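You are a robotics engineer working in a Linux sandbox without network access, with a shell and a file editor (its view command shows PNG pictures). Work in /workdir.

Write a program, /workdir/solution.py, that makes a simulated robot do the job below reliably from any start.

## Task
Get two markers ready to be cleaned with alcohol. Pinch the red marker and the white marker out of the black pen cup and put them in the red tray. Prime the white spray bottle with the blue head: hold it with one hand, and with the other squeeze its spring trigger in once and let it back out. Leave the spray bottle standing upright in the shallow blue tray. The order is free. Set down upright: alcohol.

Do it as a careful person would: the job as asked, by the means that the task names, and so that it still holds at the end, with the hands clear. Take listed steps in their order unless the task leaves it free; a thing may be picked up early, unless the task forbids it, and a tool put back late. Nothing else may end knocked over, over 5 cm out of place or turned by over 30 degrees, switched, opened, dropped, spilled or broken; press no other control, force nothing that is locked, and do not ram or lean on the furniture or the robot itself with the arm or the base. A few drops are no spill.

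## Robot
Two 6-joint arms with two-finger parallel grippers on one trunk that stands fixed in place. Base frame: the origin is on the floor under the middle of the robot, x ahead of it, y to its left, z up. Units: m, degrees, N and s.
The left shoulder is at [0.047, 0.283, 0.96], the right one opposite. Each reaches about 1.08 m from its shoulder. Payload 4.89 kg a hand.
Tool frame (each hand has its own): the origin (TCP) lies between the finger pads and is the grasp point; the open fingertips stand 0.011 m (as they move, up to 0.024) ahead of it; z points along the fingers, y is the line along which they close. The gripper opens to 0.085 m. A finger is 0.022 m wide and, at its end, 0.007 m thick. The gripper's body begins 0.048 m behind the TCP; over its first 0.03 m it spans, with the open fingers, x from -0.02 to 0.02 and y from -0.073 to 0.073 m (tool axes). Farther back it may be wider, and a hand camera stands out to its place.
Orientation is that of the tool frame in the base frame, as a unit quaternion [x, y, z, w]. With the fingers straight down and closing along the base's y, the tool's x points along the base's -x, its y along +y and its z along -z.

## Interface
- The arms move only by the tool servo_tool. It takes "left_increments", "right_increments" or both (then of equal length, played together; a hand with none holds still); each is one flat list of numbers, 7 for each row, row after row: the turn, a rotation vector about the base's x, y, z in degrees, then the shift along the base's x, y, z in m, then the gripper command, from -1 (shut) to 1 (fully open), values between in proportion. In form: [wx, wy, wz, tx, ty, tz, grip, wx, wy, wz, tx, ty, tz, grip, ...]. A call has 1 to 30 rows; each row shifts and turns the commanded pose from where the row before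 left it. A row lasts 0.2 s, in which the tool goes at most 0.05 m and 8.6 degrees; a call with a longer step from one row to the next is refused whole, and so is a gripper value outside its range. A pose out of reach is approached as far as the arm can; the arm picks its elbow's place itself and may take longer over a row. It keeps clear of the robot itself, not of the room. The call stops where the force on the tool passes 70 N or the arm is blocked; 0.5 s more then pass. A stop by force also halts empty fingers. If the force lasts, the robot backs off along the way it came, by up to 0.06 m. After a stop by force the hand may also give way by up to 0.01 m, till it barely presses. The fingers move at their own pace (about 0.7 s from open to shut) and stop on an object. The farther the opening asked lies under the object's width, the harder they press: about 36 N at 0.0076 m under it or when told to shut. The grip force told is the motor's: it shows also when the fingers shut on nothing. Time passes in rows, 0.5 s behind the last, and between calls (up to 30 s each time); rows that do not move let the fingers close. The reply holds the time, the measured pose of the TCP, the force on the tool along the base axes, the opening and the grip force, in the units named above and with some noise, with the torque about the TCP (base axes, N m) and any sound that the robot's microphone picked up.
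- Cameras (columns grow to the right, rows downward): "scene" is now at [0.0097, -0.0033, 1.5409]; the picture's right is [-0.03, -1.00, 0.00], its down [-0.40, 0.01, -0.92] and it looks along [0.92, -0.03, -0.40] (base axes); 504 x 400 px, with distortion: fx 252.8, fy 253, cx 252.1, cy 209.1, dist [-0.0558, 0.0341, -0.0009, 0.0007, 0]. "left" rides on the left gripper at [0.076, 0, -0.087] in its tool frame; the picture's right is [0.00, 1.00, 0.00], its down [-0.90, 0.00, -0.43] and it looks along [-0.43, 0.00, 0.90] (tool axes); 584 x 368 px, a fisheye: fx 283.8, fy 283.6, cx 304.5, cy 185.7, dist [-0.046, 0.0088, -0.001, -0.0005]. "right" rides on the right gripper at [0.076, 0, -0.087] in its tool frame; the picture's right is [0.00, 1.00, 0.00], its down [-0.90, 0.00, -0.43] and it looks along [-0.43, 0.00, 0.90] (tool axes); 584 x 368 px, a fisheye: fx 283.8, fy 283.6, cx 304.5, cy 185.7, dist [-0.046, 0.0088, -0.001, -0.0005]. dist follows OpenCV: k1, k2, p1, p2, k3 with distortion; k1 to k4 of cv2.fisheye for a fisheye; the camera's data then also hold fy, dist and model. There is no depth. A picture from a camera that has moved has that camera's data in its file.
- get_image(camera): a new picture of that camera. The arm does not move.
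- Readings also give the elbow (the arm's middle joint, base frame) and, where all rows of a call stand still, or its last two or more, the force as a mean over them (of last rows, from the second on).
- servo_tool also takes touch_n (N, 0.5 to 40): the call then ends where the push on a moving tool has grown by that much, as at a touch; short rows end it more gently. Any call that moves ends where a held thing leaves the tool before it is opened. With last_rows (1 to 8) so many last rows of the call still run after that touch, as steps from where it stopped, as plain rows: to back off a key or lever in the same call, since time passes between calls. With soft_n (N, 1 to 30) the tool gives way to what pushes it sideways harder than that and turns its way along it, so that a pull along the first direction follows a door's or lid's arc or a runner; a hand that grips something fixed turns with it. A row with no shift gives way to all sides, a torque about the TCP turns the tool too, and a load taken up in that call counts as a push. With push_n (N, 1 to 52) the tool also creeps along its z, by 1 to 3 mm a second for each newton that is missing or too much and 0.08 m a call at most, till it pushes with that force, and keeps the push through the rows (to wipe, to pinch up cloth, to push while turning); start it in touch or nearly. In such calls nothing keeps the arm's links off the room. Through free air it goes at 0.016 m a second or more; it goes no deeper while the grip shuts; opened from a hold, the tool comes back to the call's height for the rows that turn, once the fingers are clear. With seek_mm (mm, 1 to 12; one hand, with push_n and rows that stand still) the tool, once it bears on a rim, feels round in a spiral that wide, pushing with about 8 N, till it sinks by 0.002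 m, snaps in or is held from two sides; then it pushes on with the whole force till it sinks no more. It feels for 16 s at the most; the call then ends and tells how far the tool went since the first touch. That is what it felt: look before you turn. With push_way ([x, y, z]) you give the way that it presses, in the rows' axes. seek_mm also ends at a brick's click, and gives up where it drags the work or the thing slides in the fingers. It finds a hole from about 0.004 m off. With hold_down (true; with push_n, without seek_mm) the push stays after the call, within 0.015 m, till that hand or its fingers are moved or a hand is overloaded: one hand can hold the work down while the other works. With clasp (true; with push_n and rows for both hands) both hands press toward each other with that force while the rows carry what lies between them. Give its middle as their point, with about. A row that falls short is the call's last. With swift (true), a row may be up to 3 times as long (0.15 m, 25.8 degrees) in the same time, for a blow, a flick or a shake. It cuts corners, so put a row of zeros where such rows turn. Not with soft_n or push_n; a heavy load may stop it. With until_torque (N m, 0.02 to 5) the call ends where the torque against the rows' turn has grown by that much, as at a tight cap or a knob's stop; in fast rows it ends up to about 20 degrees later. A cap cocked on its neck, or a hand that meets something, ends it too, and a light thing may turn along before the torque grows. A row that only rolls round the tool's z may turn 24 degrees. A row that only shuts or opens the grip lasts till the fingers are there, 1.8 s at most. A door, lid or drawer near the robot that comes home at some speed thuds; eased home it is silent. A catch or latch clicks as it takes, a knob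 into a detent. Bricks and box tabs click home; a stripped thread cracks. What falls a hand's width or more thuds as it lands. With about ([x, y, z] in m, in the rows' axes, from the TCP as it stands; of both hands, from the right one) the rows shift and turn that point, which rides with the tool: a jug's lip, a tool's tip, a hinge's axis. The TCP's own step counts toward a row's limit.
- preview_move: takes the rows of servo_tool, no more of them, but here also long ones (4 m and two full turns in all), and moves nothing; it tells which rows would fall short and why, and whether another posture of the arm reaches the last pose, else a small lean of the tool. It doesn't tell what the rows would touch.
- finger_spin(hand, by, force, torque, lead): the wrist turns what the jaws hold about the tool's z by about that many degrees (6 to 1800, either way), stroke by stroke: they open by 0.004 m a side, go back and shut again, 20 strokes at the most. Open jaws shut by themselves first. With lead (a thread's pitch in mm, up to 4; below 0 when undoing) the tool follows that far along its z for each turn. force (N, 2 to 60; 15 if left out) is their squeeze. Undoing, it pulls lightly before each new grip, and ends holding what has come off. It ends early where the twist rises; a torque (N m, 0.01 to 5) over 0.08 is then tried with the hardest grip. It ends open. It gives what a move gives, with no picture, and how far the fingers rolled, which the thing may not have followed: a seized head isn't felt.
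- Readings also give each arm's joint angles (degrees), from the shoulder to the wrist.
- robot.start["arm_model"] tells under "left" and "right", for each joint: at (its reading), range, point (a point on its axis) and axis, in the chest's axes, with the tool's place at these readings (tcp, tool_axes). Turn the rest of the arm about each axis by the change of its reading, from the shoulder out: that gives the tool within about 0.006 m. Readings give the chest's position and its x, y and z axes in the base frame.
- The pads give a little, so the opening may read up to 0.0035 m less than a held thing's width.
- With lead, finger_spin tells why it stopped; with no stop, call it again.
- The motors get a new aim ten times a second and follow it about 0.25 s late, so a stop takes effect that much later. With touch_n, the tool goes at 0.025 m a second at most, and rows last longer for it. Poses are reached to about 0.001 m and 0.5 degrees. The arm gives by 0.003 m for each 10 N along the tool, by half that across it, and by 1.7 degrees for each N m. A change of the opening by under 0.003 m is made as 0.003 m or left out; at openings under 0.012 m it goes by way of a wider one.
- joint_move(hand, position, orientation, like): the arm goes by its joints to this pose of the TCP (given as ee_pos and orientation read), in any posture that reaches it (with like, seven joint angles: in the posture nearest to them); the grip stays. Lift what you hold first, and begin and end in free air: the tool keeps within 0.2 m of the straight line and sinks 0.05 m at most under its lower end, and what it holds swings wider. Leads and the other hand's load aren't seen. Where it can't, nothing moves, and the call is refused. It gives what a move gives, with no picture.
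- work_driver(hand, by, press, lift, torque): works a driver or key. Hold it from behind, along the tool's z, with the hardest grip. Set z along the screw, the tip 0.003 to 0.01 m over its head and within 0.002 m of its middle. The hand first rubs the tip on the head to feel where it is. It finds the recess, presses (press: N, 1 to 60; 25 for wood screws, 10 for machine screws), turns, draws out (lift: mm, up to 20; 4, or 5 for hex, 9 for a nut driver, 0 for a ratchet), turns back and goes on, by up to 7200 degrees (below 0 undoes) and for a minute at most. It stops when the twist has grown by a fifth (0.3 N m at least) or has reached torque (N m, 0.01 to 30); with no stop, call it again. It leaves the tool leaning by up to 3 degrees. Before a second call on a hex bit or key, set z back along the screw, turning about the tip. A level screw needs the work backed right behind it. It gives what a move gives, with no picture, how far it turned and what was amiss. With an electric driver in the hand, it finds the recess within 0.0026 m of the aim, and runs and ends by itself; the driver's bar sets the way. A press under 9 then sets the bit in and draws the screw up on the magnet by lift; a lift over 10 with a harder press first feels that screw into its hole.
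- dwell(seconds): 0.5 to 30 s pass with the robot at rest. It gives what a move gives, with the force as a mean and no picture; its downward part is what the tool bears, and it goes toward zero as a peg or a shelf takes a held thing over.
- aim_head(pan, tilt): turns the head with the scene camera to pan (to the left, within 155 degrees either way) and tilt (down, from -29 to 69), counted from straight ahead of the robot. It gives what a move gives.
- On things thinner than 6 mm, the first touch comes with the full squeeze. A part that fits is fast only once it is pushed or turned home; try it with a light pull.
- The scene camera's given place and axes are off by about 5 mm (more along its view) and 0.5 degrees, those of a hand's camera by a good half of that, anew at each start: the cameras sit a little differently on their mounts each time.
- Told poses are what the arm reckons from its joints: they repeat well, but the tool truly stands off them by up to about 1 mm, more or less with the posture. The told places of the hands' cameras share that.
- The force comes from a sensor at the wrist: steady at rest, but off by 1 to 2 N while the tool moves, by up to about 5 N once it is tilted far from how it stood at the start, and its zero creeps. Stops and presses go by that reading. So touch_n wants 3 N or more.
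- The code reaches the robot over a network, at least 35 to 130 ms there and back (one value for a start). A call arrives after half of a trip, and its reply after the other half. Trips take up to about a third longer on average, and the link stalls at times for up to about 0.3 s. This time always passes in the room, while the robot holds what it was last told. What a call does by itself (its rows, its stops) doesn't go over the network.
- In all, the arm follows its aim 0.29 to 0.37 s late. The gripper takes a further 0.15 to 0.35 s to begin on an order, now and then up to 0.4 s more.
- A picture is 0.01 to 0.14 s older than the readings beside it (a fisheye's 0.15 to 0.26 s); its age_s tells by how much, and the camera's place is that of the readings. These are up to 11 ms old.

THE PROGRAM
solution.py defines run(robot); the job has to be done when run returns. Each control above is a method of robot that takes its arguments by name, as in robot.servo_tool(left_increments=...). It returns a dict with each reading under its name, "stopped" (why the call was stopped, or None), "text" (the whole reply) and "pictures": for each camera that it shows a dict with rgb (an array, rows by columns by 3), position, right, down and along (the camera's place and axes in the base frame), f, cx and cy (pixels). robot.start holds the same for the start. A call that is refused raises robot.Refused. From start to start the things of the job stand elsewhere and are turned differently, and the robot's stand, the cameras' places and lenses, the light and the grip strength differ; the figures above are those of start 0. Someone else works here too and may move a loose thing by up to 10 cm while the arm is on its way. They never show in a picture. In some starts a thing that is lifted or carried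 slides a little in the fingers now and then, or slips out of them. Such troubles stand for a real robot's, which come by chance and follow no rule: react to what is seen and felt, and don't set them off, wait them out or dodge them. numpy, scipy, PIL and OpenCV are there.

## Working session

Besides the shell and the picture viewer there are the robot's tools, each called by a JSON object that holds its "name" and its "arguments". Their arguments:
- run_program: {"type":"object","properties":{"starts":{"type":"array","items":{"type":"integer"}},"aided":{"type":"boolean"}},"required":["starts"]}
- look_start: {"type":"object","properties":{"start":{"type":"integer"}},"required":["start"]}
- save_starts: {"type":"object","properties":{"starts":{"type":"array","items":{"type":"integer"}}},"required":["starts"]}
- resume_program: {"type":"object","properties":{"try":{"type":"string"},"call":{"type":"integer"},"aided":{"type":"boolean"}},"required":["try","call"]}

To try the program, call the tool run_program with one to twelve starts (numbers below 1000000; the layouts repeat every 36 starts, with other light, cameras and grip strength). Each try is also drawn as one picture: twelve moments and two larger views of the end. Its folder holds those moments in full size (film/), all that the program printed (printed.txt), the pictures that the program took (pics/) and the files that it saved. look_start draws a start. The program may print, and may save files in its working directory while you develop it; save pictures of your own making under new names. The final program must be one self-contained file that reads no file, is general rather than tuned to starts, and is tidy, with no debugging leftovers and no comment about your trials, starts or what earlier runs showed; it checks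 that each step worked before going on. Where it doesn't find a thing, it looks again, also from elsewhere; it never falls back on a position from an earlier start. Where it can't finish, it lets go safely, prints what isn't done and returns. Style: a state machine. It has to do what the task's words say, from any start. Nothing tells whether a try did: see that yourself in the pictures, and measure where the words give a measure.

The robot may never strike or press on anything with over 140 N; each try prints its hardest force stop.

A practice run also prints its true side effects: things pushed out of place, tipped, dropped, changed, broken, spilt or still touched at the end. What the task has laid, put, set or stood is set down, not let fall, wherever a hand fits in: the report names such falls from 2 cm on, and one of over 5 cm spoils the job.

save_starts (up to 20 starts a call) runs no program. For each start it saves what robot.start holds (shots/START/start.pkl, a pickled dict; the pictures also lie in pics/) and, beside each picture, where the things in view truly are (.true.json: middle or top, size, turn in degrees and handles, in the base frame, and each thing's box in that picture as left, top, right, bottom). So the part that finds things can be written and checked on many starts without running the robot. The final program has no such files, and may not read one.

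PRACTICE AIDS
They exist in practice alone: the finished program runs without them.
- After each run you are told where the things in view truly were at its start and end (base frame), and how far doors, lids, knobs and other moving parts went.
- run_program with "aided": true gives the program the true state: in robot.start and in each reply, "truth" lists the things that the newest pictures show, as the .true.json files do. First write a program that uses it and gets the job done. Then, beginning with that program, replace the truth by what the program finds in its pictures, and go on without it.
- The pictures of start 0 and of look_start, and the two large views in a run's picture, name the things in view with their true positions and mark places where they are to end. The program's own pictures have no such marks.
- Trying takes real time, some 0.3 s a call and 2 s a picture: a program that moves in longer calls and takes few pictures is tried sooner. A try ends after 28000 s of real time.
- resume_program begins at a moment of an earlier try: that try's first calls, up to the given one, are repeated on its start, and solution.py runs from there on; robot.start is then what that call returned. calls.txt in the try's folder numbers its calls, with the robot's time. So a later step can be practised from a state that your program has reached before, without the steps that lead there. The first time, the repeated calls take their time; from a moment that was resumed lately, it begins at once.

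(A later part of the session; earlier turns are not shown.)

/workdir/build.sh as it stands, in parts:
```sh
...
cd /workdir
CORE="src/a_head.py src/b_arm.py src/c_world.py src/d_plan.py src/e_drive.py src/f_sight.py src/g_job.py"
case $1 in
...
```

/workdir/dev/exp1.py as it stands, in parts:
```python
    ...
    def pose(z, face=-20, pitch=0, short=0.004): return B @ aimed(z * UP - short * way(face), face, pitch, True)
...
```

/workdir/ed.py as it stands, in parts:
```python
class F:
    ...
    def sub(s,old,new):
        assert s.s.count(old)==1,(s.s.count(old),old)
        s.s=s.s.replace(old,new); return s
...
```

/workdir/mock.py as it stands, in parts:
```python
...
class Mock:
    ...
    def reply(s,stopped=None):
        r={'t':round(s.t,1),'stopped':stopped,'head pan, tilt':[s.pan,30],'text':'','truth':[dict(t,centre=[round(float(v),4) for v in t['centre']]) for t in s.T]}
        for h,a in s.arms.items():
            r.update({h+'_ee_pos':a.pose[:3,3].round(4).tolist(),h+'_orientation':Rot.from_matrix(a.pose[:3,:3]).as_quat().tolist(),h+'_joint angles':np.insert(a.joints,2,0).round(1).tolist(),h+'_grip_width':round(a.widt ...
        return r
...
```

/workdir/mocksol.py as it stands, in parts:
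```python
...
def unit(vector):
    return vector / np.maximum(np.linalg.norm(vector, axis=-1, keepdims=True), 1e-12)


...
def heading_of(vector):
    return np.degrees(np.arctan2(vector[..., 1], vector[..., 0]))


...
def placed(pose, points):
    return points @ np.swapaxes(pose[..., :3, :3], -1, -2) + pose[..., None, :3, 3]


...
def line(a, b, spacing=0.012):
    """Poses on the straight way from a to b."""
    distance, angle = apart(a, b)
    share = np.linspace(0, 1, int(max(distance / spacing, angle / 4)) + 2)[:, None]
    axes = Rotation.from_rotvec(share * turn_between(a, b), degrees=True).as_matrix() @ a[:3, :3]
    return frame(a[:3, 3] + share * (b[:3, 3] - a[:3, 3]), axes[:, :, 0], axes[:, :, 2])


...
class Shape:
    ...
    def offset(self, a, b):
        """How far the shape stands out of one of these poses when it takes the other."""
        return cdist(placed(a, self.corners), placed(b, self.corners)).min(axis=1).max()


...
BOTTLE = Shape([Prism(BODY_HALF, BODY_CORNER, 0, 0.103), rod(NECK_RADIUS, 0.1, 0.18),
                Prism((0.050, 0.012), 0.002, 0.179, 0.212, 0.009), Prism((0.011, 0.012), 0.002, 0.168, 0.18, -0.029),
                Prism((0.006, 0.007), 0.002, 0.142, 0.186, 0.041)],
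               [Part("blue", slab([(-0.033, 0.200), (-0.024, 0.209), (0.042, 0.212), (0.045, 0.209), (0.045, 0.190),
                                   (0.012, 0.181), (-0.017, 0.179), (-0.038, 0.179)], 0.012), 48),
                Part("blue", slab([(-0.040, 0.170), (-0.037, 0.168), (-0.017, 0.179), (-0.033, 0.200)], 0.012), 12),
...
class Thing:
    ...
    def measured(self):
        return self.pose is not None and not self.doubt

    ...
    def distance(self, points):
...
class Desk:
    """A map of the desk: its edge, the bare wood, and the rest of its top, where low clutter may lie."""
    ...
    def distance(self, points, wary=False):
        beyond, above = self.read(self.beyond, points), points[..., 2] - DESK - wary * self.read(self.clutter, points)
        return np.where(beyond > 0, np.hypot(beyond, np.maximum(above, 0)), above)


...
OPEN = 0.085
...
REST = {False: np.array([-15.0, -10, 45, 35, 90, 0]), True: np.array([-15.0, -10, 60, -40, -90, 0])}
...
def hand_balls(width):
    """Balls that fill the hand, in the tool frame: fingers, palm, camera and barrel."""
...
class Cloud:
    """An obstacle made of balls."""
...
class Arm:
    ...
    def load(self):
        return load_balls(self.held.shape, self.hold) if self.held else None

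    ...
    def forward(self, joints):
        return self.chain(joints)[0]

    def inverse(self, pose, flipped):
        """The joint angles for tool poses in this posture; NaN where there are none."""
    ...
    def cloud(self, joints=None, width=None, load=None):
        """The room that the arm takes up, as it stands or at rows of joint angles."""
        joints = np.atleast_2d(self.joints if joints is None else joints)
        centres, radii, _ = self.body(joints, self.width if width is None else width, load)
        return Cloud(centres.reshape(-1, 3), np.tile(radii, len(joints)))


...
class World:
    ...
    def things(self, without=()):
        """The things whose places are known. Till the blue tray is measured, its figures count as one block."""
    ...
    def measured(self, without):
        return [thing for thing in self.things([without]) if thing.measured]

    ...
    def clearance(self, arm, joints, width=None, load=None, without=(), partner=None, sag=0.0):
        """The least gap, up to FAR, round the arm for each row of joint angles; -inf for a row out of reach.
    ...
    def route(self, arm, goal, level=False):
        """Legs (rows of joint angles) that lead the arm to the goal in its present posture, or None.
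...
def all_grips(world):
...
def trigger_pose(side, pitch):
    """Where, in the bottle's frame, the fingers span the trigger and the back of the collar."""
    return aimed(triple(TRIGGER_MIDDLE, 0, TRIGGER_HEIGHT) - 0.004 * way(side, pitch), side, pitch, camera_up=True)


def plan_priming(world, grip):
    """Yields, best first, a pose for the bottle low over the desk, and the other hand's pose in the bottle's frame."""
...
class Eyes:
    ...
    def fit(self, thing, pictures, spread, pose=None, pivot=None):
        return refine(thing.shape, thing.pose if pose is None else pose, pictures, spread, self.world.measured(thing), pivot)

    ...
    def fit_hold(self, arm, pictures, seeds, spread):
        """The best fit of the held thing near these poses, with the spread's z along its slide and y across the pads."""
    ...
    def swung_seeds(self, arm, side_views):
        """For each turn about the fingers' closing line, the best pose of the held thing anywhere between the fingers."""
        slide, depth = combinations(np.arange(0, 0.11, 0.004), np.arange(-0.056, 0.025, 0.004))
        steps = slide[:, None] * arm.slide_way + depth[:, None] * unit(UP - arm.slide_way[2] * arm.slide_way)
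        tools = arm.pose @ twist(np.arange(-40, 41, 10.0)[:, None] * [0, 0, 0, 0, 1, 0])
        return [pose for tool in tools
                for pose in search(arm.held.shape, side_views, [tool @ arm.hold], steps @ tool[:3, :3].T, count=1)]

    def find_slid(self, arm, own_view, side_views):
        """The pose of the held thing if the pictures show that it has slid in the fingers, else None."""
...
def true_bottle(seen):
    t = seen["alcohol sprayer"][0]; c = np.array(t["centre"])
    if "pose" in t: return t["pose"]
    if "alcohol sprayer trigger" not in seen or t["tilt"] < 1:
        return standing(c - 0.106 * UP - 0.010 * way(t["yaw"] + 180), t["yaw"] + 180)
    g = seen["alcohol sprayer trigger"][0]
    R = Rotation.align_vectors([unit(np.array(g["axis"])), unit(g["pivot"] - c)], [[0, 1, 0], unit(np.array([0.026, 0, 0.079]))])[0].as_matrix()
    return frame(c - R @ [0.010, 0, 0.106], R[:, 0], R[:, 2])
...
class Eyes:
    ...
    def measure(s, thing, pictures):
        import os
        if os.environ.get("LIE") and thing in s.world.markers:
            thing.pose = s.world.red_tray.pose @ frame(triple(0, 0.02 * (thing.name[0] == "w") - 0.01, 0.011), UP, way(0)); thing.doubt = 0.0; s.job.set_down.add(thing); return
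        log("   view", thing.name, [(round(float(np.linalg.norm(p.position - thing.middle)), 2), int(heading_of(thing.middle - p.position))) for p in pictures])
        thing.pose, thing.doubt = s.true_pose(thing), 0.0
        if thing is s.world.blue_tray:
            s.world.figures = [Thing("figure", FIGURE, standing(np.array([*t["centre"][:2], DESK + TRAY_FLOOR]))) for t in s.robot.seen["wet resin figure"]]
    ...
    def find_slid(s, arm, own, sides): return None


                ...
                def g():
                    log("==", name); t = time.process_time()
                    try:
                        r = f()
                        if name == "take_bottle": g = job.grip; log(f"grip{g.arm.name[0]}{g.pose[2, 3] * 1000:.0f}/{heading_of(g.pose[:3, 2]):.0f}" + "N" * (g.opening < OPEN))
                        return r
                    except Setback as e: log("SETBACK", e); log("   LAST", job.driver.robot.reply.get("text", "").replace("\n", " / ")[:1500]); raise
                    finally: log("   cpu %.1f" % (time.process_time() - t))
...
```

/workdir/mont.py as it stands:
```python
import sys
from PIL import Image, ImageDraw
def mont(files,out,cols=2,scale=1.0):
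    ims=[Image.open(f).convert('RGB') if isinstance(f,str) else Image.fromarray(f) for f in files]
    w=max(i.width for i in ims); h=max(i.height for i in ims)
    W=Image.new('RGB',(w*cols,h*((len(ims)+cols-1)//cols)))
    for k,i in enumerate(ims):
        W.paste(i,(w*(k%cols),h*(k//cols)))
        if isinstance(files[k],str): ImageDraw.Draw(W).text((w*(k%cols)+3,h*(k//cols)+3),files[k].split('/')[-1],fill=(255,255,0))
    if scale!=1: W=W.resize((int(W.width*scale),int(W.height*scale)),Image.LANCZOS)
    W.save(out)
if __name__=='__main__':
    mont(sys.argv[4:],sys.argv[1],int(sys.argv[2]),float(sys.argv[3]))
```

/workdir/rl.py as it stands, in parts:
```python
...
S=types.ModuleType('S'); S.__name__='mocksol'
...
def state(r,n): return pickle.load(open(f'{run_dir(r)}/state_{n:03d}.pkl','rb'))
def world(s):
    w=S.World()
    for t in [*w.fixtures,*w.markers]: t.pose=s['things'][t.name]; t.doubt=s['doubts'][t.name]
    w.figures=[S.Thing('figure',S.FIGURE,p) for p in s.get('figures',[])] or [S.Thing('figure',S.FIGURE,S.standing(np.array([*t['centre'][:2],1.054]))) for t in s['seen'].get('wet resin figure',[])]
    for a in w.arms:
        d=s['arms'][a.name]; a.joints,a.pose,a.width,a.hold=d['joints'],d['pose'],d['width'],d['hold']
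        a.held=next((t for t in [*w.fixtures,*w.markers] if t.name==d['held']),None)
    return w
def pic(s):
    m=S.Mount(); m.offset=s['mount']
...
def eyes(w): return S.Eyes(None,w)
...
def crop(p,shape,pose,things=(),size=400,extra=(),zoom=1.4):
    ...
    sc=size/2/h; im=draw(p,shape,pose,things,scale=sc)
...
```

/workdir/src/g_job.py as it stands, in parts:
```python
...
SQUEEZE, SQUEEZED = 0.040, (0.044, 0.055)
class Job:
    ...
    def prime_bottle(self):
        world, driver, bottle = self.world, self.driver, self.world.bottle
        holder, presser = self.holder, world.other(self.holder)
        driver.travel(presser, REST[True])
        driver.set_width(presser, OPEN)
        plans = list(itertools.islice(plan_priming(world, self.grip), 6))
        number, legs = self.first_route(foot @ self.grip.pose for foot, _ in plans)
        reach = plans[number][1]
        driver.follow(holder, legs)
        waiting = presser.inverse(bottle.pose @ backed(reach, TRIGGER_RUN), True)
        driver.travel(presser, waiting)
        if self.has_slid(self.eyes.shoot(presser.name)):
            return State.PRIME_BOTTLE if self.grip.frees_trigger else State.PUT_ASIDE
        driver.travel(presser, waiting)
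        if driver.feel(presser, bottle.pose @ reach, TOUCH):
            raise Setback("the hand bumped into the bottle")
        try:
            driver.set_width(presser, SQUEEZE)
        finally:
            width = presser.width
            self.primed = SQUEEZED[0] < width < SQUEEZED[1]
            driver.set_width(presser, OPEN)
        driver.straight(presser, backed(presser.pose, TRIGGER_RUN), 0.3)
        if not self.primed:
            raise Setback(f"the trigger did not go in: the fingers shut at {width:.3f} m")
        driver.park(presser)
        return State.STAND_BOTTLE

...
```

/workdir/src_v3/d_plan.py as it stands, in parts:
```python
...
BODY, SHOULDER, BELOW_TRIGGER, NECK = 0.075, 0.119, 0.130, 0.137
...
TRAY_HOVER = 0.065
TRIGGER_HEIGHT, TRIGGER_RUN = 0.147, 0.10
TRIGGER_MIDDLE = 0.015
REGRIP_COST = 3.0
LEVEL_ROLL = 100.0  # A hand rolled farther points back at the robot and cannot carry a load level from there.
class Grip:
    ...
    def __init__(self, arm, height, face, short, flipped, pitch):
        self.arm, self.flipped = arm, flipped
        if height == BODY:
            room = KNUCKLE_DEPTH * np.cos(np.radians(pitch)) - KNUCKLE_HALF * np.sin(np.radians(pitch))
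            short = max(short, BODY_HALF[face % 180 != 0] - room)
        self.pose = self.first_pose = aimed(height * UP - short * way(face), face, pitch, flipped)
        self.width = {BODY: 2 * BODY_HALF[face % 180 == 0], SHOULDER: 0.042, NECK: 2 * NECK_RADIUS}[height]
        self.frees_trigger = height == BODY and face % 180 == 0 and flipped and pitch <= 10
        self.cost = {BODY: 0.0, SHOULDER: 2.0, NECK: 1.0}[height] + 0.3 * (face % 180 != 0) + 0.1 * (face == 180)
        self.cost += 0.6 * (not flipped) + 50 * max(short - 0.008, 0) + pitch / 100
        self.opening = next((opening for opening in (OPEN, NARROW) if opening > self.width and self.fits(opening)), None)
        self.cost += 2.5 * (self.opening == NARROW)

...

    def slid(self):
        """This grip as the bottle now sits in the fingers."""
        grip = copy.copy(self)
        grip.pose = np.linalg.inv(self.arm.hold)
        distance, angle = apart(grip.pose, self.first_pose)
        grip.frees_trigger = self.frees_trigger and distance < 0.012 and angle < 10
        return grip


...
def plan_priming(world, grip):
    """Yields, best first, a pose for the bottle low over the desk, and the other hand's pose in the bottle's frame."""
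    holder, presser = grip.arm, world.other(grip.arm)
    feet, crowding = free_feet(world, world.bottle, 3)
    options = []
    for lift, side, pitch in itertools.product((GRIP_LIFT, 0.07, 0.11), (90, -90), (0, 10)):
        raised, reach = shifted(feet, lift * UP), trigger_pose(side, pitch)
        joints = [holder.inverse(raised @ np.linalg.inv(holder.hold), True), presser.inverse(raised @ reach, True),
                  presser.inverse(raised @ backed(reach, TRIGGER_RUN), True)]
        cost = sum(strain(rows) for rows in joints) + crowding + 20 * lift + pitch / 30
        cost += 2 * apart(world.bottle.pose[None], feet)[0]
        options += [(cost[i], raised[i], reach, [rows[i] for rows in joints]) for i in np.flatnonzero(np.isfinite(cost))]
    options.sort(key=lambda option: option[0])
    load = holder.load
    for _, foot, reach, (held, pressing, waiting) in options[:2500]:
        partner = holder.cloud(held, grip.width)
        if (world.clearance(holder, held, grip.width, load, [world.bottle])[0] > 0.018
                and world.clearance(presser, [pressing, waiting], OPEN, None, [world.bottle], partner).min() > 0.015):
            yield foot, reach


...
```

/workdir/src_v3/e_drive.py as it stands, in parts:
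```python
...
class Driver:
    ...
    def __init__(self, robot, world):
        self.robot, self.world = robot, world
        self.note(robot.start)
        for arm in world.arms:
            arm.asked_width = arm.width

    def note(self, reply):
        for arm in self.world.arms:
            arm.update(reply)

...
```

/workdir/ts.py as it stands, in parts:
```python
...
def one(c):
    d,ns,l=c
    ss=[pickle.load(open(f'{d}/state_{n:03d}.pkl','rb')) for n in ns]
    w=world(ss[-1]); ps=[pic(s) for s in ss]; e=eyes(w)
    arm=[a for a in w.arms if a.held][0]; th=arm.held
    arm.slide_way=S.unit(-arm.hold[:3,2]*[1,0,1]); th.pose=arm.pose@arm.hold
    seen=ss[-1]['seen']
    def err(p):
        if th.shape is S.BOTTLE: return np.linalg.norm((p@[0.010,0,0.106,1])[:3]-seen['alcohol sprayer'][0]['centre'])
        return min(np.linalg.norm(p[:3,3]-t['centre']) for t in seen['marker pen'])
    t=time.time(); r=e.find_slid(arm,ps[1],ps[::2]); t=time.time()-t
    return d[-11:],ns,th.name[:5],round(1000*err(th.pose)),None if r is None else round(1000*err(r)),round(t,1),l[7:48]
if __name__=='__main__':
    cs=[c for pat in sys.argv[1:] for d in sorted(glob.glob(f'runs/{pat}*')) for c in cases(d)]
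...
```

```bash
cd /workdir && for s in 70 73 74; do echo "#### $s"; grep -v "^        \|^  \[\|LAST\|== choose\|== survey\|cpu 0\.[0-9]$" runs/015_start$s/log.txt | sed -n '/== take_bottle/,$p' | cut -c1-170 | head -48; done
```

```text
#### 70
== take_bottle
  * moved? spray bottle False 0.39/0.63 d6
gripr75/180
   cpu 1.0
== prime_bottle
SETBACK there is no way to carry the spray bottle
   cpu 7.1
== recover
== put_aside
  * hold slide 0 here 0.50 slid 0.50 swung 0.49 dist [0.36, 0.1] spray bottle [0.864, -0.178, 1.09] z[-0.0, 0.0, 1.0] y-157 - ERR [-2, -1, 0] off 2
   cpu 4.3
== measure
  * measure spray bottle [0.983, -0.24, 1.05] z[0.0, 0.0, 1.0] y-165 0.44/1.00 ERR [-1, -1, 0] off 2
   cpu 11.1
== take_bottle
  * moved? spray bottle False 0.36/0.68 d5
gripr75/180
== prime_bottle
  * hold slide 0 here 0.49 slid 0.49 swung 0.49 dist [0.22, 0.1] spray bottle [0.88, -0.011, 1.091] z[0.01, -0.0, 1.0] y-120 - ERR [1, 0, 1] off 3
   cpu 4.2
== stand_bottle
   cpu 2.1
== put_aside
  * hold slide 0 here 0.51 slid 0.50 swung 0.50 dist [0.29, 0.1] spray bottle [0.88, -0.011, 1.091] z[0.0, 0.0, 1.0] y-120 - ERR [1, -1, 0] off 3
   cpu 5.9
== measure
  * measure spray bottle [0.86, -0.001, 1.05] z[0.0, 0.0, 1.0] y-118 0.43/1.00 ERR [0, -2, 0] off 4
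   cpu 10.8
== take_bottle
  * moved? spray bottle False 0.37/0.84 d4
gripr75/90
   cpu 2.9
== stand_bottle
  * hold slide 37 here 0.12 slid 0.66 swung 0.66 dist [0.64, 0.13] spray bottle [0.901, -0.435, 1.082] z[-0.0, -0.0, 1.0] y-116 - ERR [1, 0, -4] off 5
  * hold slide 33 here 0.09 slid 0.64 swung 0.65 dist [0.64, 0.64, 0.13] spray bottle [0.901, -0.435, 1.086] z[0.0, -0.0, 1.0] y-116 - ERR [1, 0, 0] off 2
   cpu 11.2
== stand_bottle
  * hold slide 0 here 0.60 slid 0.61 swung 0.61 dist [0.63, 0.13] spray bottle [0.902, -0.437, 1.119] z[-0.0, 0.01, 1.0] y-117 - ERR [0, -1, 0] off 2
  * moved? blue tray False 0.88/0.86 d5
   cpu 6.0
== measure
  * measure spray bottle [0.901, -0.437, 1.054] z[0.0, 0.0, 1.0] y-117 0.46/0.97 ERR [0, -1, 0] off 1
   cpu 2.2
== finish
#### 73
== take_bottle
  * moved? spray bottle False 0.42/0.64 d7
gripr75/180
   cpu 1.1
== prime_bottle
SETBACK there is no way to carry the spray bottle
   cpu 5.7
== recover
== put_aside
  * hold slide 0 here 0.56 slid 0.56 swung 0.56 dist [0.3, 0.1] spray bottle [0.932, -0.046, 1.089] z[-0.0, -0.0, 1.0] y-140 - ERR [-3, -2, -1] off 5
   cpu 4.5
== measure
  * measure spray bottle [0.982, -0.2, 1.05] z[0.0, 0.0, 1.0] y-163 0.39/1.00 ERR [-3, -2, 0] off 4
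   cpu 11.1
== take_bottle
  * moved? spray bottle False 0.42/0.63 d7
gripr75/180
== prime_bottle
SETBACK there is no way to carry the spray bottle
   cpu 5.6
== recover
== put_aside
  * hold slide 0 here 0.50 slid 0.50 swung 0.52 dist [0.37, 0.1] spray bottle [0.982, -0.2, 1.089] z[-0.0, 0.0, 1.0] y-164 - ERR [-3, -1, -1] off 4
   cpu 4.3
== measure
  * measure spray bottle [0.943, -0.319, 1.05] z[0.0, 0.0, 1.0] y166 0.42/1.00 ERR [0, 2, 0] off 2
   cpu 11.9
== take_bottle
  * moved? spray bottle False 0.35/0.64 d5
gripr75/180
   cpu 1.0
== prime_bottle
SETBACK there is no way to carry the spray bottle
   cpu 5.5
== recover
== put_aside
  * hold slide 0 here 0.48 slid 0.49 swung 0.51 dist [0.48, 0.1] spray bottle [0.942, -0.319, 1.089] z[-0.0, 0.0, 1.0] y166 - ERR [-3, 0, 0] off 3
   cpu 4.2
== measure
  * measure spray bottle [0.981, -0.36, 1.05] z[0.0, 0.0, 1.0] y166 0.39/1.00 ERR [-1, 1, 0] off 2
   cpu 10.0
== take_bottle
  * moved? spray bottle False 0.38/0.63 d5
gripr75/180
   cpu 1.0
== prime_bottle
SETBACK there is no way to carry the spray bottle
   cpu 5.4
#### 74
== take_bottle
  * moved? spray bottle False 0.46/0.71 d2
gripr75/90
   cpu 1.3
== put_aside
  * hold slide 0 here 0.48 slid 0.48 swung 0.48 dist [0.29, 0.11] spray bottle [0.904, 0.03, 1.09] z[0.0, -0.0, 1.0] y-63 - ERR [2, 0, 1] off 4
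SETBACK the spray bottle has slid far in the right hand
   cpu 4.0
== recover
== put_aside
  * hold slide 43 here 0.11 slid 0.44 swung 0.52 dist [0.39, 0.14] spray bottle [0.885, -0.034, 1.049] z[0.01, 0.01, 1.0] y-88 - ERR [-3, -4, -1] off 5
  * hold slide 43 here 0.07 slid 0.44 swung 0.46 dist [0.39, 0.64, 0.13] spray bottle [0.881, -0.031, 1.049] z[-0.0, 0.0, 1.0] y-95 - ERR [-6, -1, -1] off 13
SETBACK the spray bottle has slid far in the right hand
   cpu 10.5
== recover
== put_aside
  * hold slide 26 here 0.11 slid 0.40 swung 0.52 dist [0.64, 0.15] spray bottle [0.863, -0.074, 1.11] z[0.05, 0.01, 1.0] y-110 - ERR [-7, -3, -2] off 11
  * hold slide 26 here 0.18 slid 0.42 swung 0.50 dist [0.64, 0.38, 0.15] spray bottle [0.866, -0.074, 1.11] z[0.03, 0.01, 1.0] y-110 - ERR [-5, -3, -2] off 9
   cpu 10.1
== measure
  * measure spray bottle [0.907, -0.599, 1.05] z[0.0, 0.0, 1.0] y-141 0.47/1.00 ERR [0, -2, 0] off 3
   cpu 2.0
== take_bottle
  * moved? spray bottle False 0.59/0.66 d5
gripr75/90
   cpu 1.0
== put_aside
  * hold slide 0 here 0.47 slid 0.47 swung 0.49 dist [0.62, 0.1] spray bottle [0.907, -0.599, 1.091] z[0.0, 0.0, 1.0] y-141 - ERR [-1, -2, 1] off 3
   cpu 3.7
== measure
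  * measure spray bottle [0.86, -0.599, 1.05] z[0.0, 0.0, 1.0] y-151 0.38/1.00 ERR [-1, -1, 0] off 3
   cpu 8.2
== take_bottle
  * moved? spray bottle False 0.31/0.62 d10
gripr75/180
   cpu 1.0
== prime_bottle
SETBACK there is no way to carry the spray bottle
   cpu 6.3
== recover
== put_aside
  * hold slide 0 here 0.55 slid 0.53 swung 0.54 dist [0.62, 0.1] spray bottle [0.859, -0.6, 1.09] z[0.0, -0.0, 1.0] y-152 - ERR [-3, -2, 0] off 4
   cpu 4.0
== measure
  * measure spray bottle [0.833, -0.641, 1.05] z[0.0, 0.0, 1.0] y180 0.36/0.86 ERR [0, -1, 0] off 4
   cpu 7.9
== take_bottle
  * moved? spray bottle False 0.32/0.61 d5
```

```bash
cd /workdir && for s in 70 71 72 73 74 75; do echo "#### $s"; grep -B1 -A6 " 20.0 |" runs/015_start$s/log.txt | grep -v "LAST" | cut -c1-210 | head -8; done
```

```text
#### 70
  [150] servo_tool t=446.1 [('l', 7)] L[0.8716, -0.0197, 1.2371] 0.0514/41.9 R[0.8766, -0.0211, 1.1665] 0.05/40.8 
        alcohol s [0.876, -0.022, 1.197] y59.0 t1  | alcohol s [0.865, -0.041, 1.258] yNone tNone 20.0 | HOLD [-1, 0, 1] F[-1.4, -5.1, -3.3]
        TEXT ['heard: click'] ['stopped', 'text', 't', 'chest position', 'chest axes', 'head pan, tilt', 'heard', 'truth', 'pictures']
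  [151] servo_tool t=449.9 [('l', 7)] L[0.8722, -0.018, 1.2368] 0.0847/0.0 R[0.8766, -0.0179, 1.1658] 0.05/40.4 
        alcohol s [0.876, -0.018, 1.197] y60.0 t1  | HOLD [0, -1, 2] F[0.0, 0.7, -5.1]
  [152] servo_tool t=453.5 [('l', 14)] L[0.7839, 0.028, 1.2396] 0.0847/0.1 R[0.8766, -0.0178, 1.1658] 0.05/40.7 
        HOLD [0, -1, 1] F[0.0, 1.2, -5.1]
  [153] servo_tool t=458.6 [('l', 21)] L[0.546, 0.4119, 1.5305] 0.0847/0.1 R[0.8766, -0.0178, 1.1657] 0.05/40.7 
#### 71
  [180] servo_tool t=515.2 [('r', 7)] L[0.814, -0.0927, 1.1657] 0.0499/31.0 R[0.8077, -0.0957, 1.2365] 0.052/31.7 
        alcohol s [0.814, -0.09, 1.196] y-46.0 t1  | alcohol s [0.798, -0.074, 1.256] yNone tNone 20.0 | HOLD [-1, -2, 0] F[-1.5, 6.3, 0.1]
        TEXT ['heard: click'] ['stopped', 'text', 't', 'chest position', 'chest axes', 'head pan, tilt', 'heard', 'truth', 'pictures']
  [181] servo_tool t=518.8 [('r', 7)] L[0.8148, -0.0945, 1.165] 0.0499/31.1 R[0.8078, -0.0962, 1.2357] 0.0852/0.1 
        alcohol s [0.815, -0.093, 1.195] y-45.0 t0  | HOLD [-1, -1, 1] F[0.9, 0.4, -1.5]
  [182] servo_tool t=522.3 [('r', 14)] L[0.8148, -0.0946, 1.165] 0.0499/30.4 R[0.735, -0.1643, 1.2382] 0.0852/0.2 
        HOLD [-1, -1, 1] F[1.0, 0.7, -1.2]
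  [183] servo_tool t=526.5 [('r', 17)] L[0.8148, -0.0946, 1.165] 0.0499/30.5 R[0.5468, -0.4111, 1.5296] 0.0852/0.0 
#### 72
  [122] servo_tool t=352.1 [('l', 7)] L[0.7156, -0.1324, 1.2356] 0.0527/33.8 R[0.722, -0.1352, 1.1647] 0.05/32.1 
        alcohol s [0.72, -0.137, 1.194] y30.0 t0  | alcohol s [0.7, -0.148, 1.254] yNone tNone 20.0 | HOLD [-2, 1, -1] F[-3.7, -5.3, -7.2]
        TEXT ['heard: click'] ['stopped', 'text', 't', 'chest position', 'chest axes', 'head pan, tilt', 'heard', 'truth', 'pictures']
  [123] servo_tool t=355.1 [('l', 7)] L[0.7157, -0.1324, 1.2356] 0.0851/0.0 R[0.7234, -0.1335, 1.1646] 0.05/32.5 
        HOLD [-2, 0, -1] F[0.3, -2.4, -7.6]
  [124] servo_tool t=358.6 [('l', 14)] L[0.6646, -0.0477, 1.2361] 0.0851/0.0 R[0.7234, -0.1335, 1.1646] 0.05/31.5 
        HOLD [-2, 0, -1] F[0.5, -1.9, -7.5]
  [125] servo_tool t=363.8 [('l', 22)] L[0.5471, 0.4118, 1.5309] 0.0851/0.1 R[0.7233, -0.1334, 1.1646] 0.05/32.2 
#### 73
  [337] servo_tool t=1013.5 [('l', 7)] L[0.8378, -0.0401, 1.2362] 0.0519/33.0 R[0.8326, -0.0507, 1.1649] 0.0499/33.1 
        alcohol s [0.841, -0.046, 1.196] y30.0 t0  | alcohol s [0.82, -0.058, 1.257] yNone tNone 20.0 | HOLD [0, 0, 2] F[-1.6, -6.2, 0.6]
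        TEXT ['heard: click'] ['stopped', 'text', 't', 'chest position', 'chest axes', 'head pan, tilt', 'heard', 'truth', 'pictures']
  [338] servo_tool t=1017.1 [('l', 7)] L[0.8384, -0.0389, 1.2363] 0.0851/0.0 R[0.8339, -0.0487, 1.1645] 0.0499/32.7 
        HOLD [1, 0, 1] F[2.2, -1.0, -0.6]
  [339] servo_tool t=1020.6 [('l', 14)] L[0.7857, 0.0435, 1.2365] 0.0851/0.1 R[0.834, -0.0486, 1.1645] 0.0499/32.7 
        HOLD [1, 0, 1] F[2.3, -0.7, -0.9]
  [340] servo_tool t=1025.6 [('l', 21)] L[0.5472, 0.4121, 1.5304] 0.0851/0.1 R[0.8339, -0.0486, 1.1645] 0.0499/32.6 
#### 74
  [267] servo_tool t=799.4 [('l', 7)] L[0.7755, -0.0426, 1.2373] 0.0537/32.2 R[0.7824, -0.0458, 1.1643] 0.05/32.2 
        alcohol s [0.781, -0.047, 1.191] y30.0 t1  | alcohol s [0.76, -0.059, 1.251] yNone tNone 20.0 | HOLD [-4, 0, 0] F[-3.2, -7.1, -0.6]
        TEXT ['heard: click'] ['stopped', 'text', 't', 'chest position', 'chest axes', 'head pan, tilt', 'heard', 'truth', 'pictures']
  [268] servo_tool t=802.2 [('l', 7)] L[0.7743, -0.044, 1.2373] 0.0853/0.1 R[0.783, -0.0442, 1.1649] 0.05/32.1 
        alcohol s [0.781, -0.045, 1.191] y30.0 t1  | HOLD [-5, 0, 0] F[-1.8, -2.1, 0.0]
  [269] servo_tool t=805.9 [('l', 14)] L[0.724, 0.0416, 1.2388] 0.0853/0.0 R[0.7829, -0.0441, 1.1649] 0.05/31.9 
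        HOLD [-5, 0, 0] F[-1.7, -1.9, 0.0]
  [270] servo_tool t=810.7 [('l', 20)] L[0.5472, 0.4123, 1.53] 0.0853/0.0 R[0.783, -0.0441, 1.1648] 0.05/32.5 
#### 75
  [119] servo_tool t=337.0 [('l', 7)] L[0.7948, -0.1484, 1.2381] 0.0528/21.4 R[0.7863, -0.1653, 1.1663] 0.0516/18.2 
        alcohol s [0.797, -0.154, 1.197] y-136.0 t1  | alcohol s [0.815, -0.138, 1.257] yNone tNone 20.0 | HOLD [-1, -1, -2] F[7.6, 2.0, -0.3]
        TEXT ['heard: click'] ['stopped', 'text', 't', 'chest position', 'chest axes', 'head pan, tilt', 'heard', 'truth', 'pictures']
  [120] servo_tool t=340.7 [('l', 7)] L[0.7933, -0.149, 1.2376] 0.0852/0.0 R[0.7842, -0.1659, 1.1659] 0.0516/17.6 
        alcohol s [0.795, -0.155, 1.196] y-136.0 t1  | HOLD [-1, 0, -3] F[0.7, -0.8, -2.4]
  [121] servo_tool t=344.3 [('l', 14)] L[0.7279, -0.0756, 1.2392] 0.0852/0.0 R[0.7842, -0.1659, 1.1659] 0.0516/17.3 
        HOLD [-1, 0, -3] F[0.7, -1.2, -2.8]
  [122] servo_tool t=349.6 [('l', 23)] L[0.5466, 0.4115, 1.5305] 0.0852/0.0 R[0.7841, -0.1658, 1.1659] 0.0516/17.5 
```

```bash
cd /workdir && grep -n "== take_bottle" -A22 runs/015_start73/log.txt | head -26 | cut -c1-200; ls runs/015_start73/state_1[0-2]*
```

```text
195:== take_bottle
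196-  [104] servo_tool t=298.4 [('l', 20)] L[0.3372, 0.3555, 1.457] 0.0851/0.1 R[0.3373, -0.3557, 1.4576] 0.0851/0.1 
197-  [105] servo_tool t=302.5 [('r', 17)] L[0.3374, 0.3555, 1.4569] 0.0851/0.1 R[0.4365, -0.2523, 1.4886] 0.0851/0.0 
198-  [106] joint_move t=304.4 [] L[0.3375, 0.3554, 1.457] 0.0851/0.1 R[0.5658, -0.3425, 1.619] 0.0851/0.0 
199-  [107] servo_tool t=309.7 [('r', 23)] L[0.3373, 0.3555, 1.457] 0.0851/0.0 R[0.8572, -0.108, 1.1415] 0.0851/0.1 
200-  [108] get_image right
201-  * moved? spray bottle False 0.42/0.64 d7
202-  [109] servo_tool t=314.6 [('r', 20)] L[0.3374, 0.3555, 1.457] 0.0851/0.0 R[0.9256, -0.0512, 1.1241] 0.0851/0.0 
203-  [110] servo_tool t=317.5 [('r', 7)] L[0.3374, 0.3555, 1.4569] 0.0851/0.0 R[0.9255, -0.0513, 1.1244] 0.0499/32.2 
204-        alcohol s [0.927, -0.05, 1.156] y40.0 t0 
205-  [111] servo_tool t=319.9 [('r', 7)] L[0.3375, 0.3555, 1.4569] 0.0851/0.1 R[0.9255, -0.0514, 1.1644] 0.0499/33.2 
206-        alcohol s [0.927, -0.05, 1.196] y40.0 t0  | HOLD [1, 0, 4] F[2.1, -0.4, -1.3]
207-gripr75/180
208-   cpu 1.1
209-== prime_bottle
210-  [112] servo_tool t=324.0 [('l', 17)] L[0.437, 0.2525, 1.4886] 0.0851/0.0 R[0.9255, -0.0513, 1.1642] 0.0499/32.5 
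211-        HOLD [1, 0, 4] F[2.3, -0.7, -1.1]
212-  [113] joint_move t=325.9 [] L[0.5655, 0.3424, 1.6196] 0.0851/0.0 R[0.9255, -0.0513, 1.1642] 0.0499/32.3 
213-        HOLD [1, 0, 4] F[2.0, -0.8, -0.9]
214-  [114] servo_tool t=329.4 [('l', 14)] L[0.5468, 0.4117, 1.5304] 0.0851/0.0 R[0.9254, -0.0513, 1.1642] 0.0499/32.4 
215-        HOLD [2, 0, 4] F[1.8, -0.9, -0.9]
216-SETBACK there is no way to carry the spray bottle
217-   LAST t: 329.4 / left_ee_pos: [0.5468, 0.4117, 1.5304] / left_orientation: [0.701, 0.095, 0.7, -0.093] / left_wrist_force: [2.8, 0.8, 0.1] / left_moment: [0.17, 0.18, -0.09] / left_grip_width: 0
--
266:== take_bottle
267-  [138] servo_tool t=410.7 [('r', 24)] L[0.5476, 0.4123, 1.5306] 0.0851/0.1 R[0.4359, -0.2525, 1.4884] 0.0851/0.1 
runs/015_start73/state_101.pkl
runs/015_start73/state_103.pkl
runs/015_start73/state_108.pkl
runs/015_start73/state_116.pkl
runs/015_start73/state_118.pkl
runs/015_start73/state_119.pkl
runs/015_start73/state_129.pkl
```

```bash
cd /workdir && cat > t1.py <<'E'
from rl import *
import itertools
s=state('015_start73',119); w=world(s)
d=np.load('runs/015_start73/desk.npz'); w.desk=S.Desk(d['top'],d['bare'])
L,R=w.arms; L.joints=S.REST[True].copy(); L.pose=L.forward(L.joints); L.width=.085
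print(R.joints,R.held.name, {t.name:t.doubt for t in w.things()})
grips=S.all_grips(w); g=min((g for g in grips if g.arm is R and g.flipped==R.flipped),key=lambda g:np.abs(g.pose@R.hold-np.eye(4)).sum())
print('now',w.bottle.place,S.heading_of(w.bottle.pose[:3,0]))
how=dict(load=R.load,partner=L.cloud(),sag=S.SAG)
for foot,reach in itertools.islice(S.plan_priming(w,g),8):
    j=R.inverse(foot@g.pose,True)
    print(foot[:3,3],S.heading_of(foot[:3,0]).round(),j.round(),w.clearance(R,[R.joints,j],**how), w.route(R,j,True) is not None)
    jj=R.inverse(S.line(R.pose,foot@g.pose,.02),True); print('   ',w.clearance(R,jj,**how), np.abs(np.diff(jj,axis=0)).max())
E
python3 t1.py
```

```text
[  6.8  53.2  23.8 -24.5 -57.8  -6.2] spray bottle {'spray bottle': 0.0, 'red tray': 0.0, 'pen cup': 0.0, 'blue tray': 0.0, 'white marker': 0.0, 'red marker': 0.0, 'figure': 0.0}
now [ 0.932 -0.046  1.089] -140.42491746409095
```

```bash
cd /workdir && cat > t1.py <<'E'
from rl import *
import itertools
s=state('015_start73',119); w=world(s)
L,R=w.arms
grips=[g for g in S.all_grips(w) if g.frees_trigger and g.arm is R]
for tm in (0.010,0.0125,0.015):
  S.TRIGGER_MIDDLE=tm
  for g in grips:
    out=[]
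    for side,pitch in itertools.product((90,),(0,10)):
        hb=S.hand_balls(g.width); c=S.Cloud(S.placed(g.pose,hb[:,:3]),hb[:,3]); pb=S.hand_balls(.085)
        d=c.distance(S.placed(S.trigger_pose(side,pitch),pb[:,:3]))-pb[:,3]; i=d.argmin()
        k=(np.linalg.norm(c.centres-S.placed(S.trigger_pose(side,pitch),pb[i:i+1,:3]),axis=1)-c.radii).argmin()
        out.append((pitch,round(d.min(),4),int(i),hb[k].round(3).tolist()))
    print(tm,S.heading_of(g.pose[:3,2]).round(),g.pose[:3,3],np.degrees(np.arcsin(-g.pose[2,2])).round(),round(g.cost,2),out)
E
python3 t1.py
```

```text
0.01 0.0 [-0.008  0.     0.075] 0.0 0.0 [(0, np.float64(0.0325), 30, [0.009, 0.044, -0.042, 0.011]), (10, np.float64(0.0391), 30, [0.009, 0.044, -0.042, 0.011])]
0.01 0.0 [-0.008  0.     0.075] 10.0 0.1 [(0, np.float64(0.0254), 30, [0.009, 0.044, -0.042, 0.011]), (10, np.float64(0.0274), 32, [0.082, 0.0, -0.102, 0.023])]
0.01 0.0 [-0.018  0.     0.075] 0.0 0.5 [(0, np.float64(0.0321), 30, [0.009, 0.038, -0.024, 0.011]), (10, np.float64(0.0389), 30, [0.009, 0.038, -0.024, 0.011])]
0.01 0.0 [-0.018  0.     0.075] 10.0 0.6 [(0, np.float64(0.0268), 30, [0.009, 0.044, -0.042, 0.011]), (10, np.float64(0.0332), 30, [0.009, 0.044, -0.042, 0.011])]
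0.01 180.0 [ 0.008 -0.     0.075] 0.0 0.1 [(0, np.float64(0.0245), 33, [0.082, 0.0, -0.102, 0.023]), (10, np.float64(0.0234), 33, [0.082, 0.0, -0.102, 0.023])]
0.01 180.0 [ 0.008 -0.     0.075] 10.0 0.2 [(0, np.float64(0.0155), 25, [0.082, 0.0, -0.102, 0.023]), (10, np.float64(0.0132), 33, [0.082, 0.0, -0.102, 0.023])]
0.01 180.0 [ 0.018 -0.     0.075] 0.0 0.6 [(0, np.float64(0.0324), 33, [0.082, 0.0, -0.102, 0.023]), (10, np.float64(0.0314), 33, [0.082, 0.0, -0.102, 0.023])]
0.01 180.0 [ 0.018 -0.     0.075] 10.0 0.7 [(0, np.float64(0.0227), 35, [0.009, -0.05, -0.06, 0.011]), (10, np.float64(0.0199), 33, [0.082, 0.0, -0.102, 0.023])]
0.0125 0.0 [-0.008  0.     0.075] 0.0 0.0 [(0, np.float64(0.0328), 30, [0.009, 0.044, -0.042, 0.011]), (10, np.float64(0.0393), 30, [0.009, 0.044, -0.042, 0.011])]
0.0125 0.0 [-0.008  0.     0.075] 10.0 0.1 [(0, np.float64(0.0255), 30, [0.009, 0.044, -0.042, 0.011]), (10, np.float64(0.0294), 32, [0.082, 0.0, -0.102, 0.023])]
0.0125 0.0 [-0.018  0.     0.075] 0.0 0.5 [(0, np.float64(0.032), 30, [0.009, 0.038, -0.024, 0.011]), (10, np.float64(0.0388), 30, [0.009, 0.038, -0.024, 0.011])]
0.0125 0.0 [-0.018  0.     0.075] 10.0 0.6 [(0, np.float64(0.0275), 30, [0.009, 0.044, -0.042, 0.011]), (10, np.float64(0.0338), 30, [0.009, 0.044, -0.042, 0.011])]
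0.0125 180.0 [ 0.008 -0.     0.075] 0.0 0.1 [(0, np.float64(0.0226), 33, [0.082, 0.0, -0.102, 0.023]), (10, np.float64(0.0215), 33, [0.082, 0.0, -0.102, 0.023])]
0.0125 180.0 [ 0.008 -0.     0.075] 10.0 0.2 [(0, np.float64(0.0134), 25, [0.082, 0.0, -0.102, 0.023]), (10, np.float64(0.0117), 33, [0.082, 0.0, -0.102, 0.023])]
0.0125 180.0 [ 0.018 -0.     0.075] 0.0 0.6 [(0, np.float64(0.0304), 33, [0.082, 0.0, -0.102, 0.023]), (10, np.float64(0.0294), 33, [0.082, 0.0, -0.102, 0.023])]
0.0125 180.0 [ 0.018 -0.     0.075] 10.0 0.7 [(0, np.float64(0.0213), 33, [0.082, 0.0, -0.102, 0.023]), (10, np.float64(0.0181), 33, [0.082, 0.0, -0.102, 0.023])]
0.015 0.0 [-0.008  0.     0.075] 0.0 0.0 [(0, np.float64(0.0327), 30, [0.009, 0.038, -0.024, 0.011]), (10, np.float64(0.0394), 30, [0.009, 0.038, -0.024, 0.011])]
0.015 0.0 [-0.008  0.     0.075] 10.0 0.1 [(0, np.float64(0.0258), 30, [0.009, 0.044, -0.042, 0.011]), (10, np.float64(0.0315), 32, [0.082, 0.0, -0.102, 0.023])]
0.015 0.0 [-0.018  0.     0.075] 0.0 0.5 [(0, np.float64(0.032), 30, [0.009, 0.038, -0.024, 0.011]), (10, np.float64(0.0387), 30, [0.009, 0.038, -0.024, 0.011])]
0.015 0.0 [-0.018  0.     0.075] 10.0 0.6 [(0, np.float64(0.0281), 30, [0.009, 0.038, -0.024, 0.011]), (10, np.float64(0.0345), 30, [0.009, 0.044, -0.042, 0.011])]
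0.015 180.0 [ 0.008 -0.     0.075] 0.0 0.1 [(0, np.float64(0.0208), 33, [0.082, 0.0, -0.102, 0.023]), (10, np.float64(0.0196), 33, [0.082, 0.0, -0.102, 0.023])]
0.015 180.0 [ 0.008 -0.     0.075] 10.0 0.2 [(0, np.float64(0.0112), 25, [0.082, 0.0, -0.102, 0.023]), (10, np.float64(0.0103), 33, [0.082, 0.0, -0.102, 0.023])]
0.015 180.0 [ 0.018 -0.     0.075] 0.0 0.6 [(0, np.float64(0.0284), 33, [0.082, 0.0, -0.102, 0.023]), (10, np.float64(0.0273), 33, [0.082, 0.0, -0.102, 0.023])]
0.015 180.0 [ 0.018 -0.     0.075] 10.0 0.7 [(0, np.float64(0.0197), 33, [0.082, 0.0, -0.102, 0.023]), (10, np.float64(0.0164), 33, [0.082, 0.0, -0.102, 0.023])]
```

```bash
cd /workdir && cat > t.py <<'E'
from ed import F
with F('src/d_plan.py') as f:
    f.sub("""TRIGGER_HEIGHT, TRIGGER_RUN = 0.147, 0.10
TRIGGER_MIDDLE = 0.015
""","""TRIGGER_MIDDLE, TRIGGER_HEIGHT, TRIGGER_RUN, HAND_GAP = 0.015, 0.147, 0.10, 0.015
""")
    f.sub("height == BODY and face % 180 == 0 and flipped and pitch <= 10\n","height == BODY and face % 180 == 0 and flipped and pitch <= 10 and self.leaves_room()\n")
    f.sub("""    def slid(self):""",'''    def leaves_room(self):
        """Whether the other hand fits in at the trigger."""
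        own, other = hand_balls(self.width), hand_balls(OPEN)
        gaps = Cloud(placed(self.pose, own[:, :3]), own[:, 3]).distance(placed(trigger_pose(90, 0), other[:, :3]))
        return np.min(gaps - other[:, 3]) > HAND_GAP + 0.002

    def slid(self):''')
    f.sub("distance < 0.012 and angle < 10\n","distance < 0.012 and angle < 10 and grip.leaves_room()\n")
    f.sub("partner).min() > 0.015):","partner).min() > HAND_GAP):")
with F('src/e_drive.py') as f:
    f.sub("""    def note(self, reply):
""","""    def note(self, reply):
        self.heard = str(reply.get("heard", ""))
""")
    f.sub("""        self.robot, self.world = robot, world
""","""        self.robot, self.world, self.heard = robot, world, ""
""")
with F('src/g_job.py') as f:
    f.sub("self.primed = SQUEEZED[0] < width < SQUEEZED[1]","self.primed = \"click\" in driver.heard or SQUEEZED[0] < width < SQUEEZED[1]")
with F('ts.py') as f:
    f.sub("if th.shape is S.BOTTLE: return np.linalg.norm((p@[0.010,0,0.106,1])[:3]-seen['alcohol sprayer'][0]['centre'])","if th.shape is S.BOTTLE: return S.BOTTLE.offset(p,S.true_bottle(seen))")
    f.sub("if __name__=='__main__':","import os\nif 'SW' in os.environ: S.SWINGING=np.array(eval(os.environ['SW']))\nif __name__=='__main__':")
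    f.sub("    t=time.time(); r=","    if 'ONLY' in os.environ and err(th.pose)<.008: return d,ns,'',0,None,0,''\n    t=time.time(); r=")
E
python3 t.py; export OMP_NUM_THREADS=1 ONLY=1; python3 ts.py 014 013 015 | cut -c1-60 > a.txt;  SW="[.003,.0007,.006,.4,4,.4]" python3 ts.py 014 013 015 | cut -c1-60 > b.txt; paste a.txt b.txt | awk -F'\t' '{print $1 "  |  " substr($2,20,26)}'; grep -A14 "== lay_marker" runs/015_start71/log.txt | head -5 >/dev/null; ./lg.sh 015 "SETBACK|measure white|== pinch|== search|locate white" | sed -n '/start71/,/start72/p'
```

```text
116 cases; mean time 0.7379310344827585  |  e 0.7448275862068966
014_start68 [136, 137] spray 108 5 3.3 slide 0 here 0.02 sli  |  37] spray 108 10 3.3 slide
014_start68 [143, 144] spray 112 5 2.8 slide 88 here 0.03 sl  |  44] spray 112 5 2.9 slide 
014_start68 [143, 144, 147] spray 111 6 4.4 slide 88 here 0.  |  44, 147] spray 111 5 4.5 s
014_start68 [154, 155] spray 68 6 2.8 slide 68 here 0.26 sli  |  55] spray 68 4 2.9 slide 6
014_start68 [154, 155, 157] spray 67 9 4.4 slide 64 here 0.2  |  55, 157] spray 67 8 4.4 sl
014_start68 [201, 202] spray 24 2 3.3 slide 24 here 0.13 sli  |  02] spray 24 2 3.4 slide 2
014_start68 [201, 202, 205] spray 23 2 5.2 slide 24 here 0.1  |  02, 205] spray 23 2 5.1 sl
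013_start58 [153, 154] spray 8 None 2.8 slide 0 here 0.55 sl  |  54] spray 8 None 2.7 slide
013_start61 [156, 157] spray 10 None 3.1 slide 0 here 0.57 s  |  57] spray 10 None 3.1 slid
013_start62 [157, 158] spray 9 None 3.2 slide 0 here 0.48 sl  |  58] spray 9 None 3.2 slide
013_start66 [147, 148] spray 16 2 3.2 slide 15 here 0.17 sli  |  48] spray 16 2 3.3 slide 1
013_start66 [147, 148, 150] spray 17 2 5.0 slide 15 here 0.1  |  48, 150] spray 17 2 5.1 sl
013_start68 [178, 179] spray 37 8 3.1 slide 0 here 0.10 slid  |  79] spray 37 8 3.1 slide 0
015_start70 [186, 187] spray 33 5 2.9 slide 37 here 0.12 sli  |  87] spray 33 5 3.0 slide 3
015_start70 [186, 187, 190] spray 33 2 4.7 slide 33 here 0.0  |  87, 190] spray 33 2 4.8 sl
015_start71 [187, 188] spray 8 None 3.1 slide 0 here 0.41 sl  |  88] spray 8 None 3.1 slide
015_start74 [119, 120] spray 44 5 3.4 slide 43 here 0.11 sli  |  20] spray 44 14 3.4 slide 
015_start74 [119, 120, 122] spray 44 13 5.3 slide 43 here 0.  |  20, 122] spray 44 13 5.3 s
015_start74 [130, 131] spray 27 12 3.4 slide 26 here 0.11 sl  |  31] spray 27 86 3.4 slide 
015_start74 [130, 131, 133] spray 27 90 5.0 slide 26 here 0.  |  31, 133] spray 27 95 5.0 s
015_start74 [263, 264] spray 8 None 3.2 slide 0 here 0.49 sl  |  64] spray 8 None 3.2 slide
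015_start74 [274, 275] spray 10 5 3.0 slide 9 here 0.42 slid  |  75] spray 10 5 3.1 slide 9
015_start74 [274, 275, 277] spray 11 5 5.0 slide 9 here 0.42  |  75, 277] spray 11 5 5.1 sl
#### runs/015_start71
== search
  * measure white marker [0.752, 0.192, 1.129] z[0.0, 0.0, 1.0] y0 0.73/0.61 ERR [-1, 0, 0] off 1
== pinch_marker
SETBACK the white marker slipped out of the left hand
  * measure white marker [0.7, 0.434, 1.057] z[-0.82, 0.57, 0.0] y145 0.80/0.74 ERR [-1, 1, 0] off 2
  * measure white marker [0.702, 0.433, 1.057] z[-0.83, 0.56, 0.0] y146 0.80/1.00 ERR [1, 0, 0] off 1
== pinch_marker
  * measure white marker [0.701, 0.433, 1.057] z[-0.83, 0.56, 0.0] y146 0.81/0.97 ERR [0, 0, 0] off 0
== pinch_marker
  * measure white marker [0.78, 0.525, 1.061] z[0.15, 0.99, 0.0] y82 0.91/0.95 ERR [2, -2, 0] off 2
#### runs/015_start72
```

```bash
cd /workdir && cat > t1.py <<'E'
from rl import *
import sys
run=sys.argv[1]; ns=list(map(int,sys.argv[2:]))
ss=[state(run,n) for n in ns]
w=world(ss[-1]); ps=[pic(s) for s in ss]; e=eyes(w)
arm=[a for a in w.arms if a.held][0]; th=arm.held
arm.slide_way=S.unit(-arm.hold[:3,2]*[1,0,1]); th.pose=arm.pose@arm.hold
T=S.true_bottle(ss[-1]['seen'])
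print('true hold',(np.linalg.inv(arm.pose)@T)[:3], 'model',arm.hold[:3],sep='\n')
f=e.fit(th,ps,S.FREE/4,T); print('true',f[:2],S.BOTTLE.offset(f.pose,T))
for sd in e.swung_seeds(arm,ps[::2]):
    f=e.fit_hold(arm,ps,[sd],S.SWINGING); print(round(S.BOTTLE.offset(sd,T),3),round(S.BOTTLE.offset(f.pose,T),3),round(f.score,2),round(f.shown,2))
r=e.find_slid(arm,ps[1],ps[::2]); r=th.pose if r is None else r; print(S.BOTTLE.offset(r,T),(np.linalg.inv(arm.pose)@r)[:3])
ims=[crop(p,S.BOTTLE,T,w.measured(th),extra=[(S.BOTTLE,r,(255,0,0))]) for p in ps]
cv2.imwrite('v.png',np.hstack(ims)[...,::-1])
E
python3 t1.py 015_start74 130 131 133
```

```text
true hold
[[-0.003 -0.006  1.    -0.139]
 [ 0.988 -0.153  0.002 -0.001]
 [ 0.153  0.988  0.006  0.014]]
model
[[ 0.     0.     1.    -0.118]
 [ 1.    -0.     0.    -0.   ]
 [ 0.     1.    -0.     0.008]]
true (np.float32(0.5832098), 0.8044871794871795) 0.005585386577683415
0.128 0.128 0.5 0.74
0.102 0.09 0.51 0.76
0.071 0.083 0.51 0.76
0.039 0.034 0.47 0.78
0.009 0.008 0.49 0.79
0.035 0.01 0.48 0.8
0.069 0.011 0.48 0.8
0.097 0.021 0.43 0.8
0.116 0.097 0.26 0.89
0.08973111479604536 [[ 0.019 -0.462  0.887 -0.123]
 [ 0.999 -0.027 -0.036  0.007]
 [ 0.041  0.886  0.461 -0.07 ]]
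```

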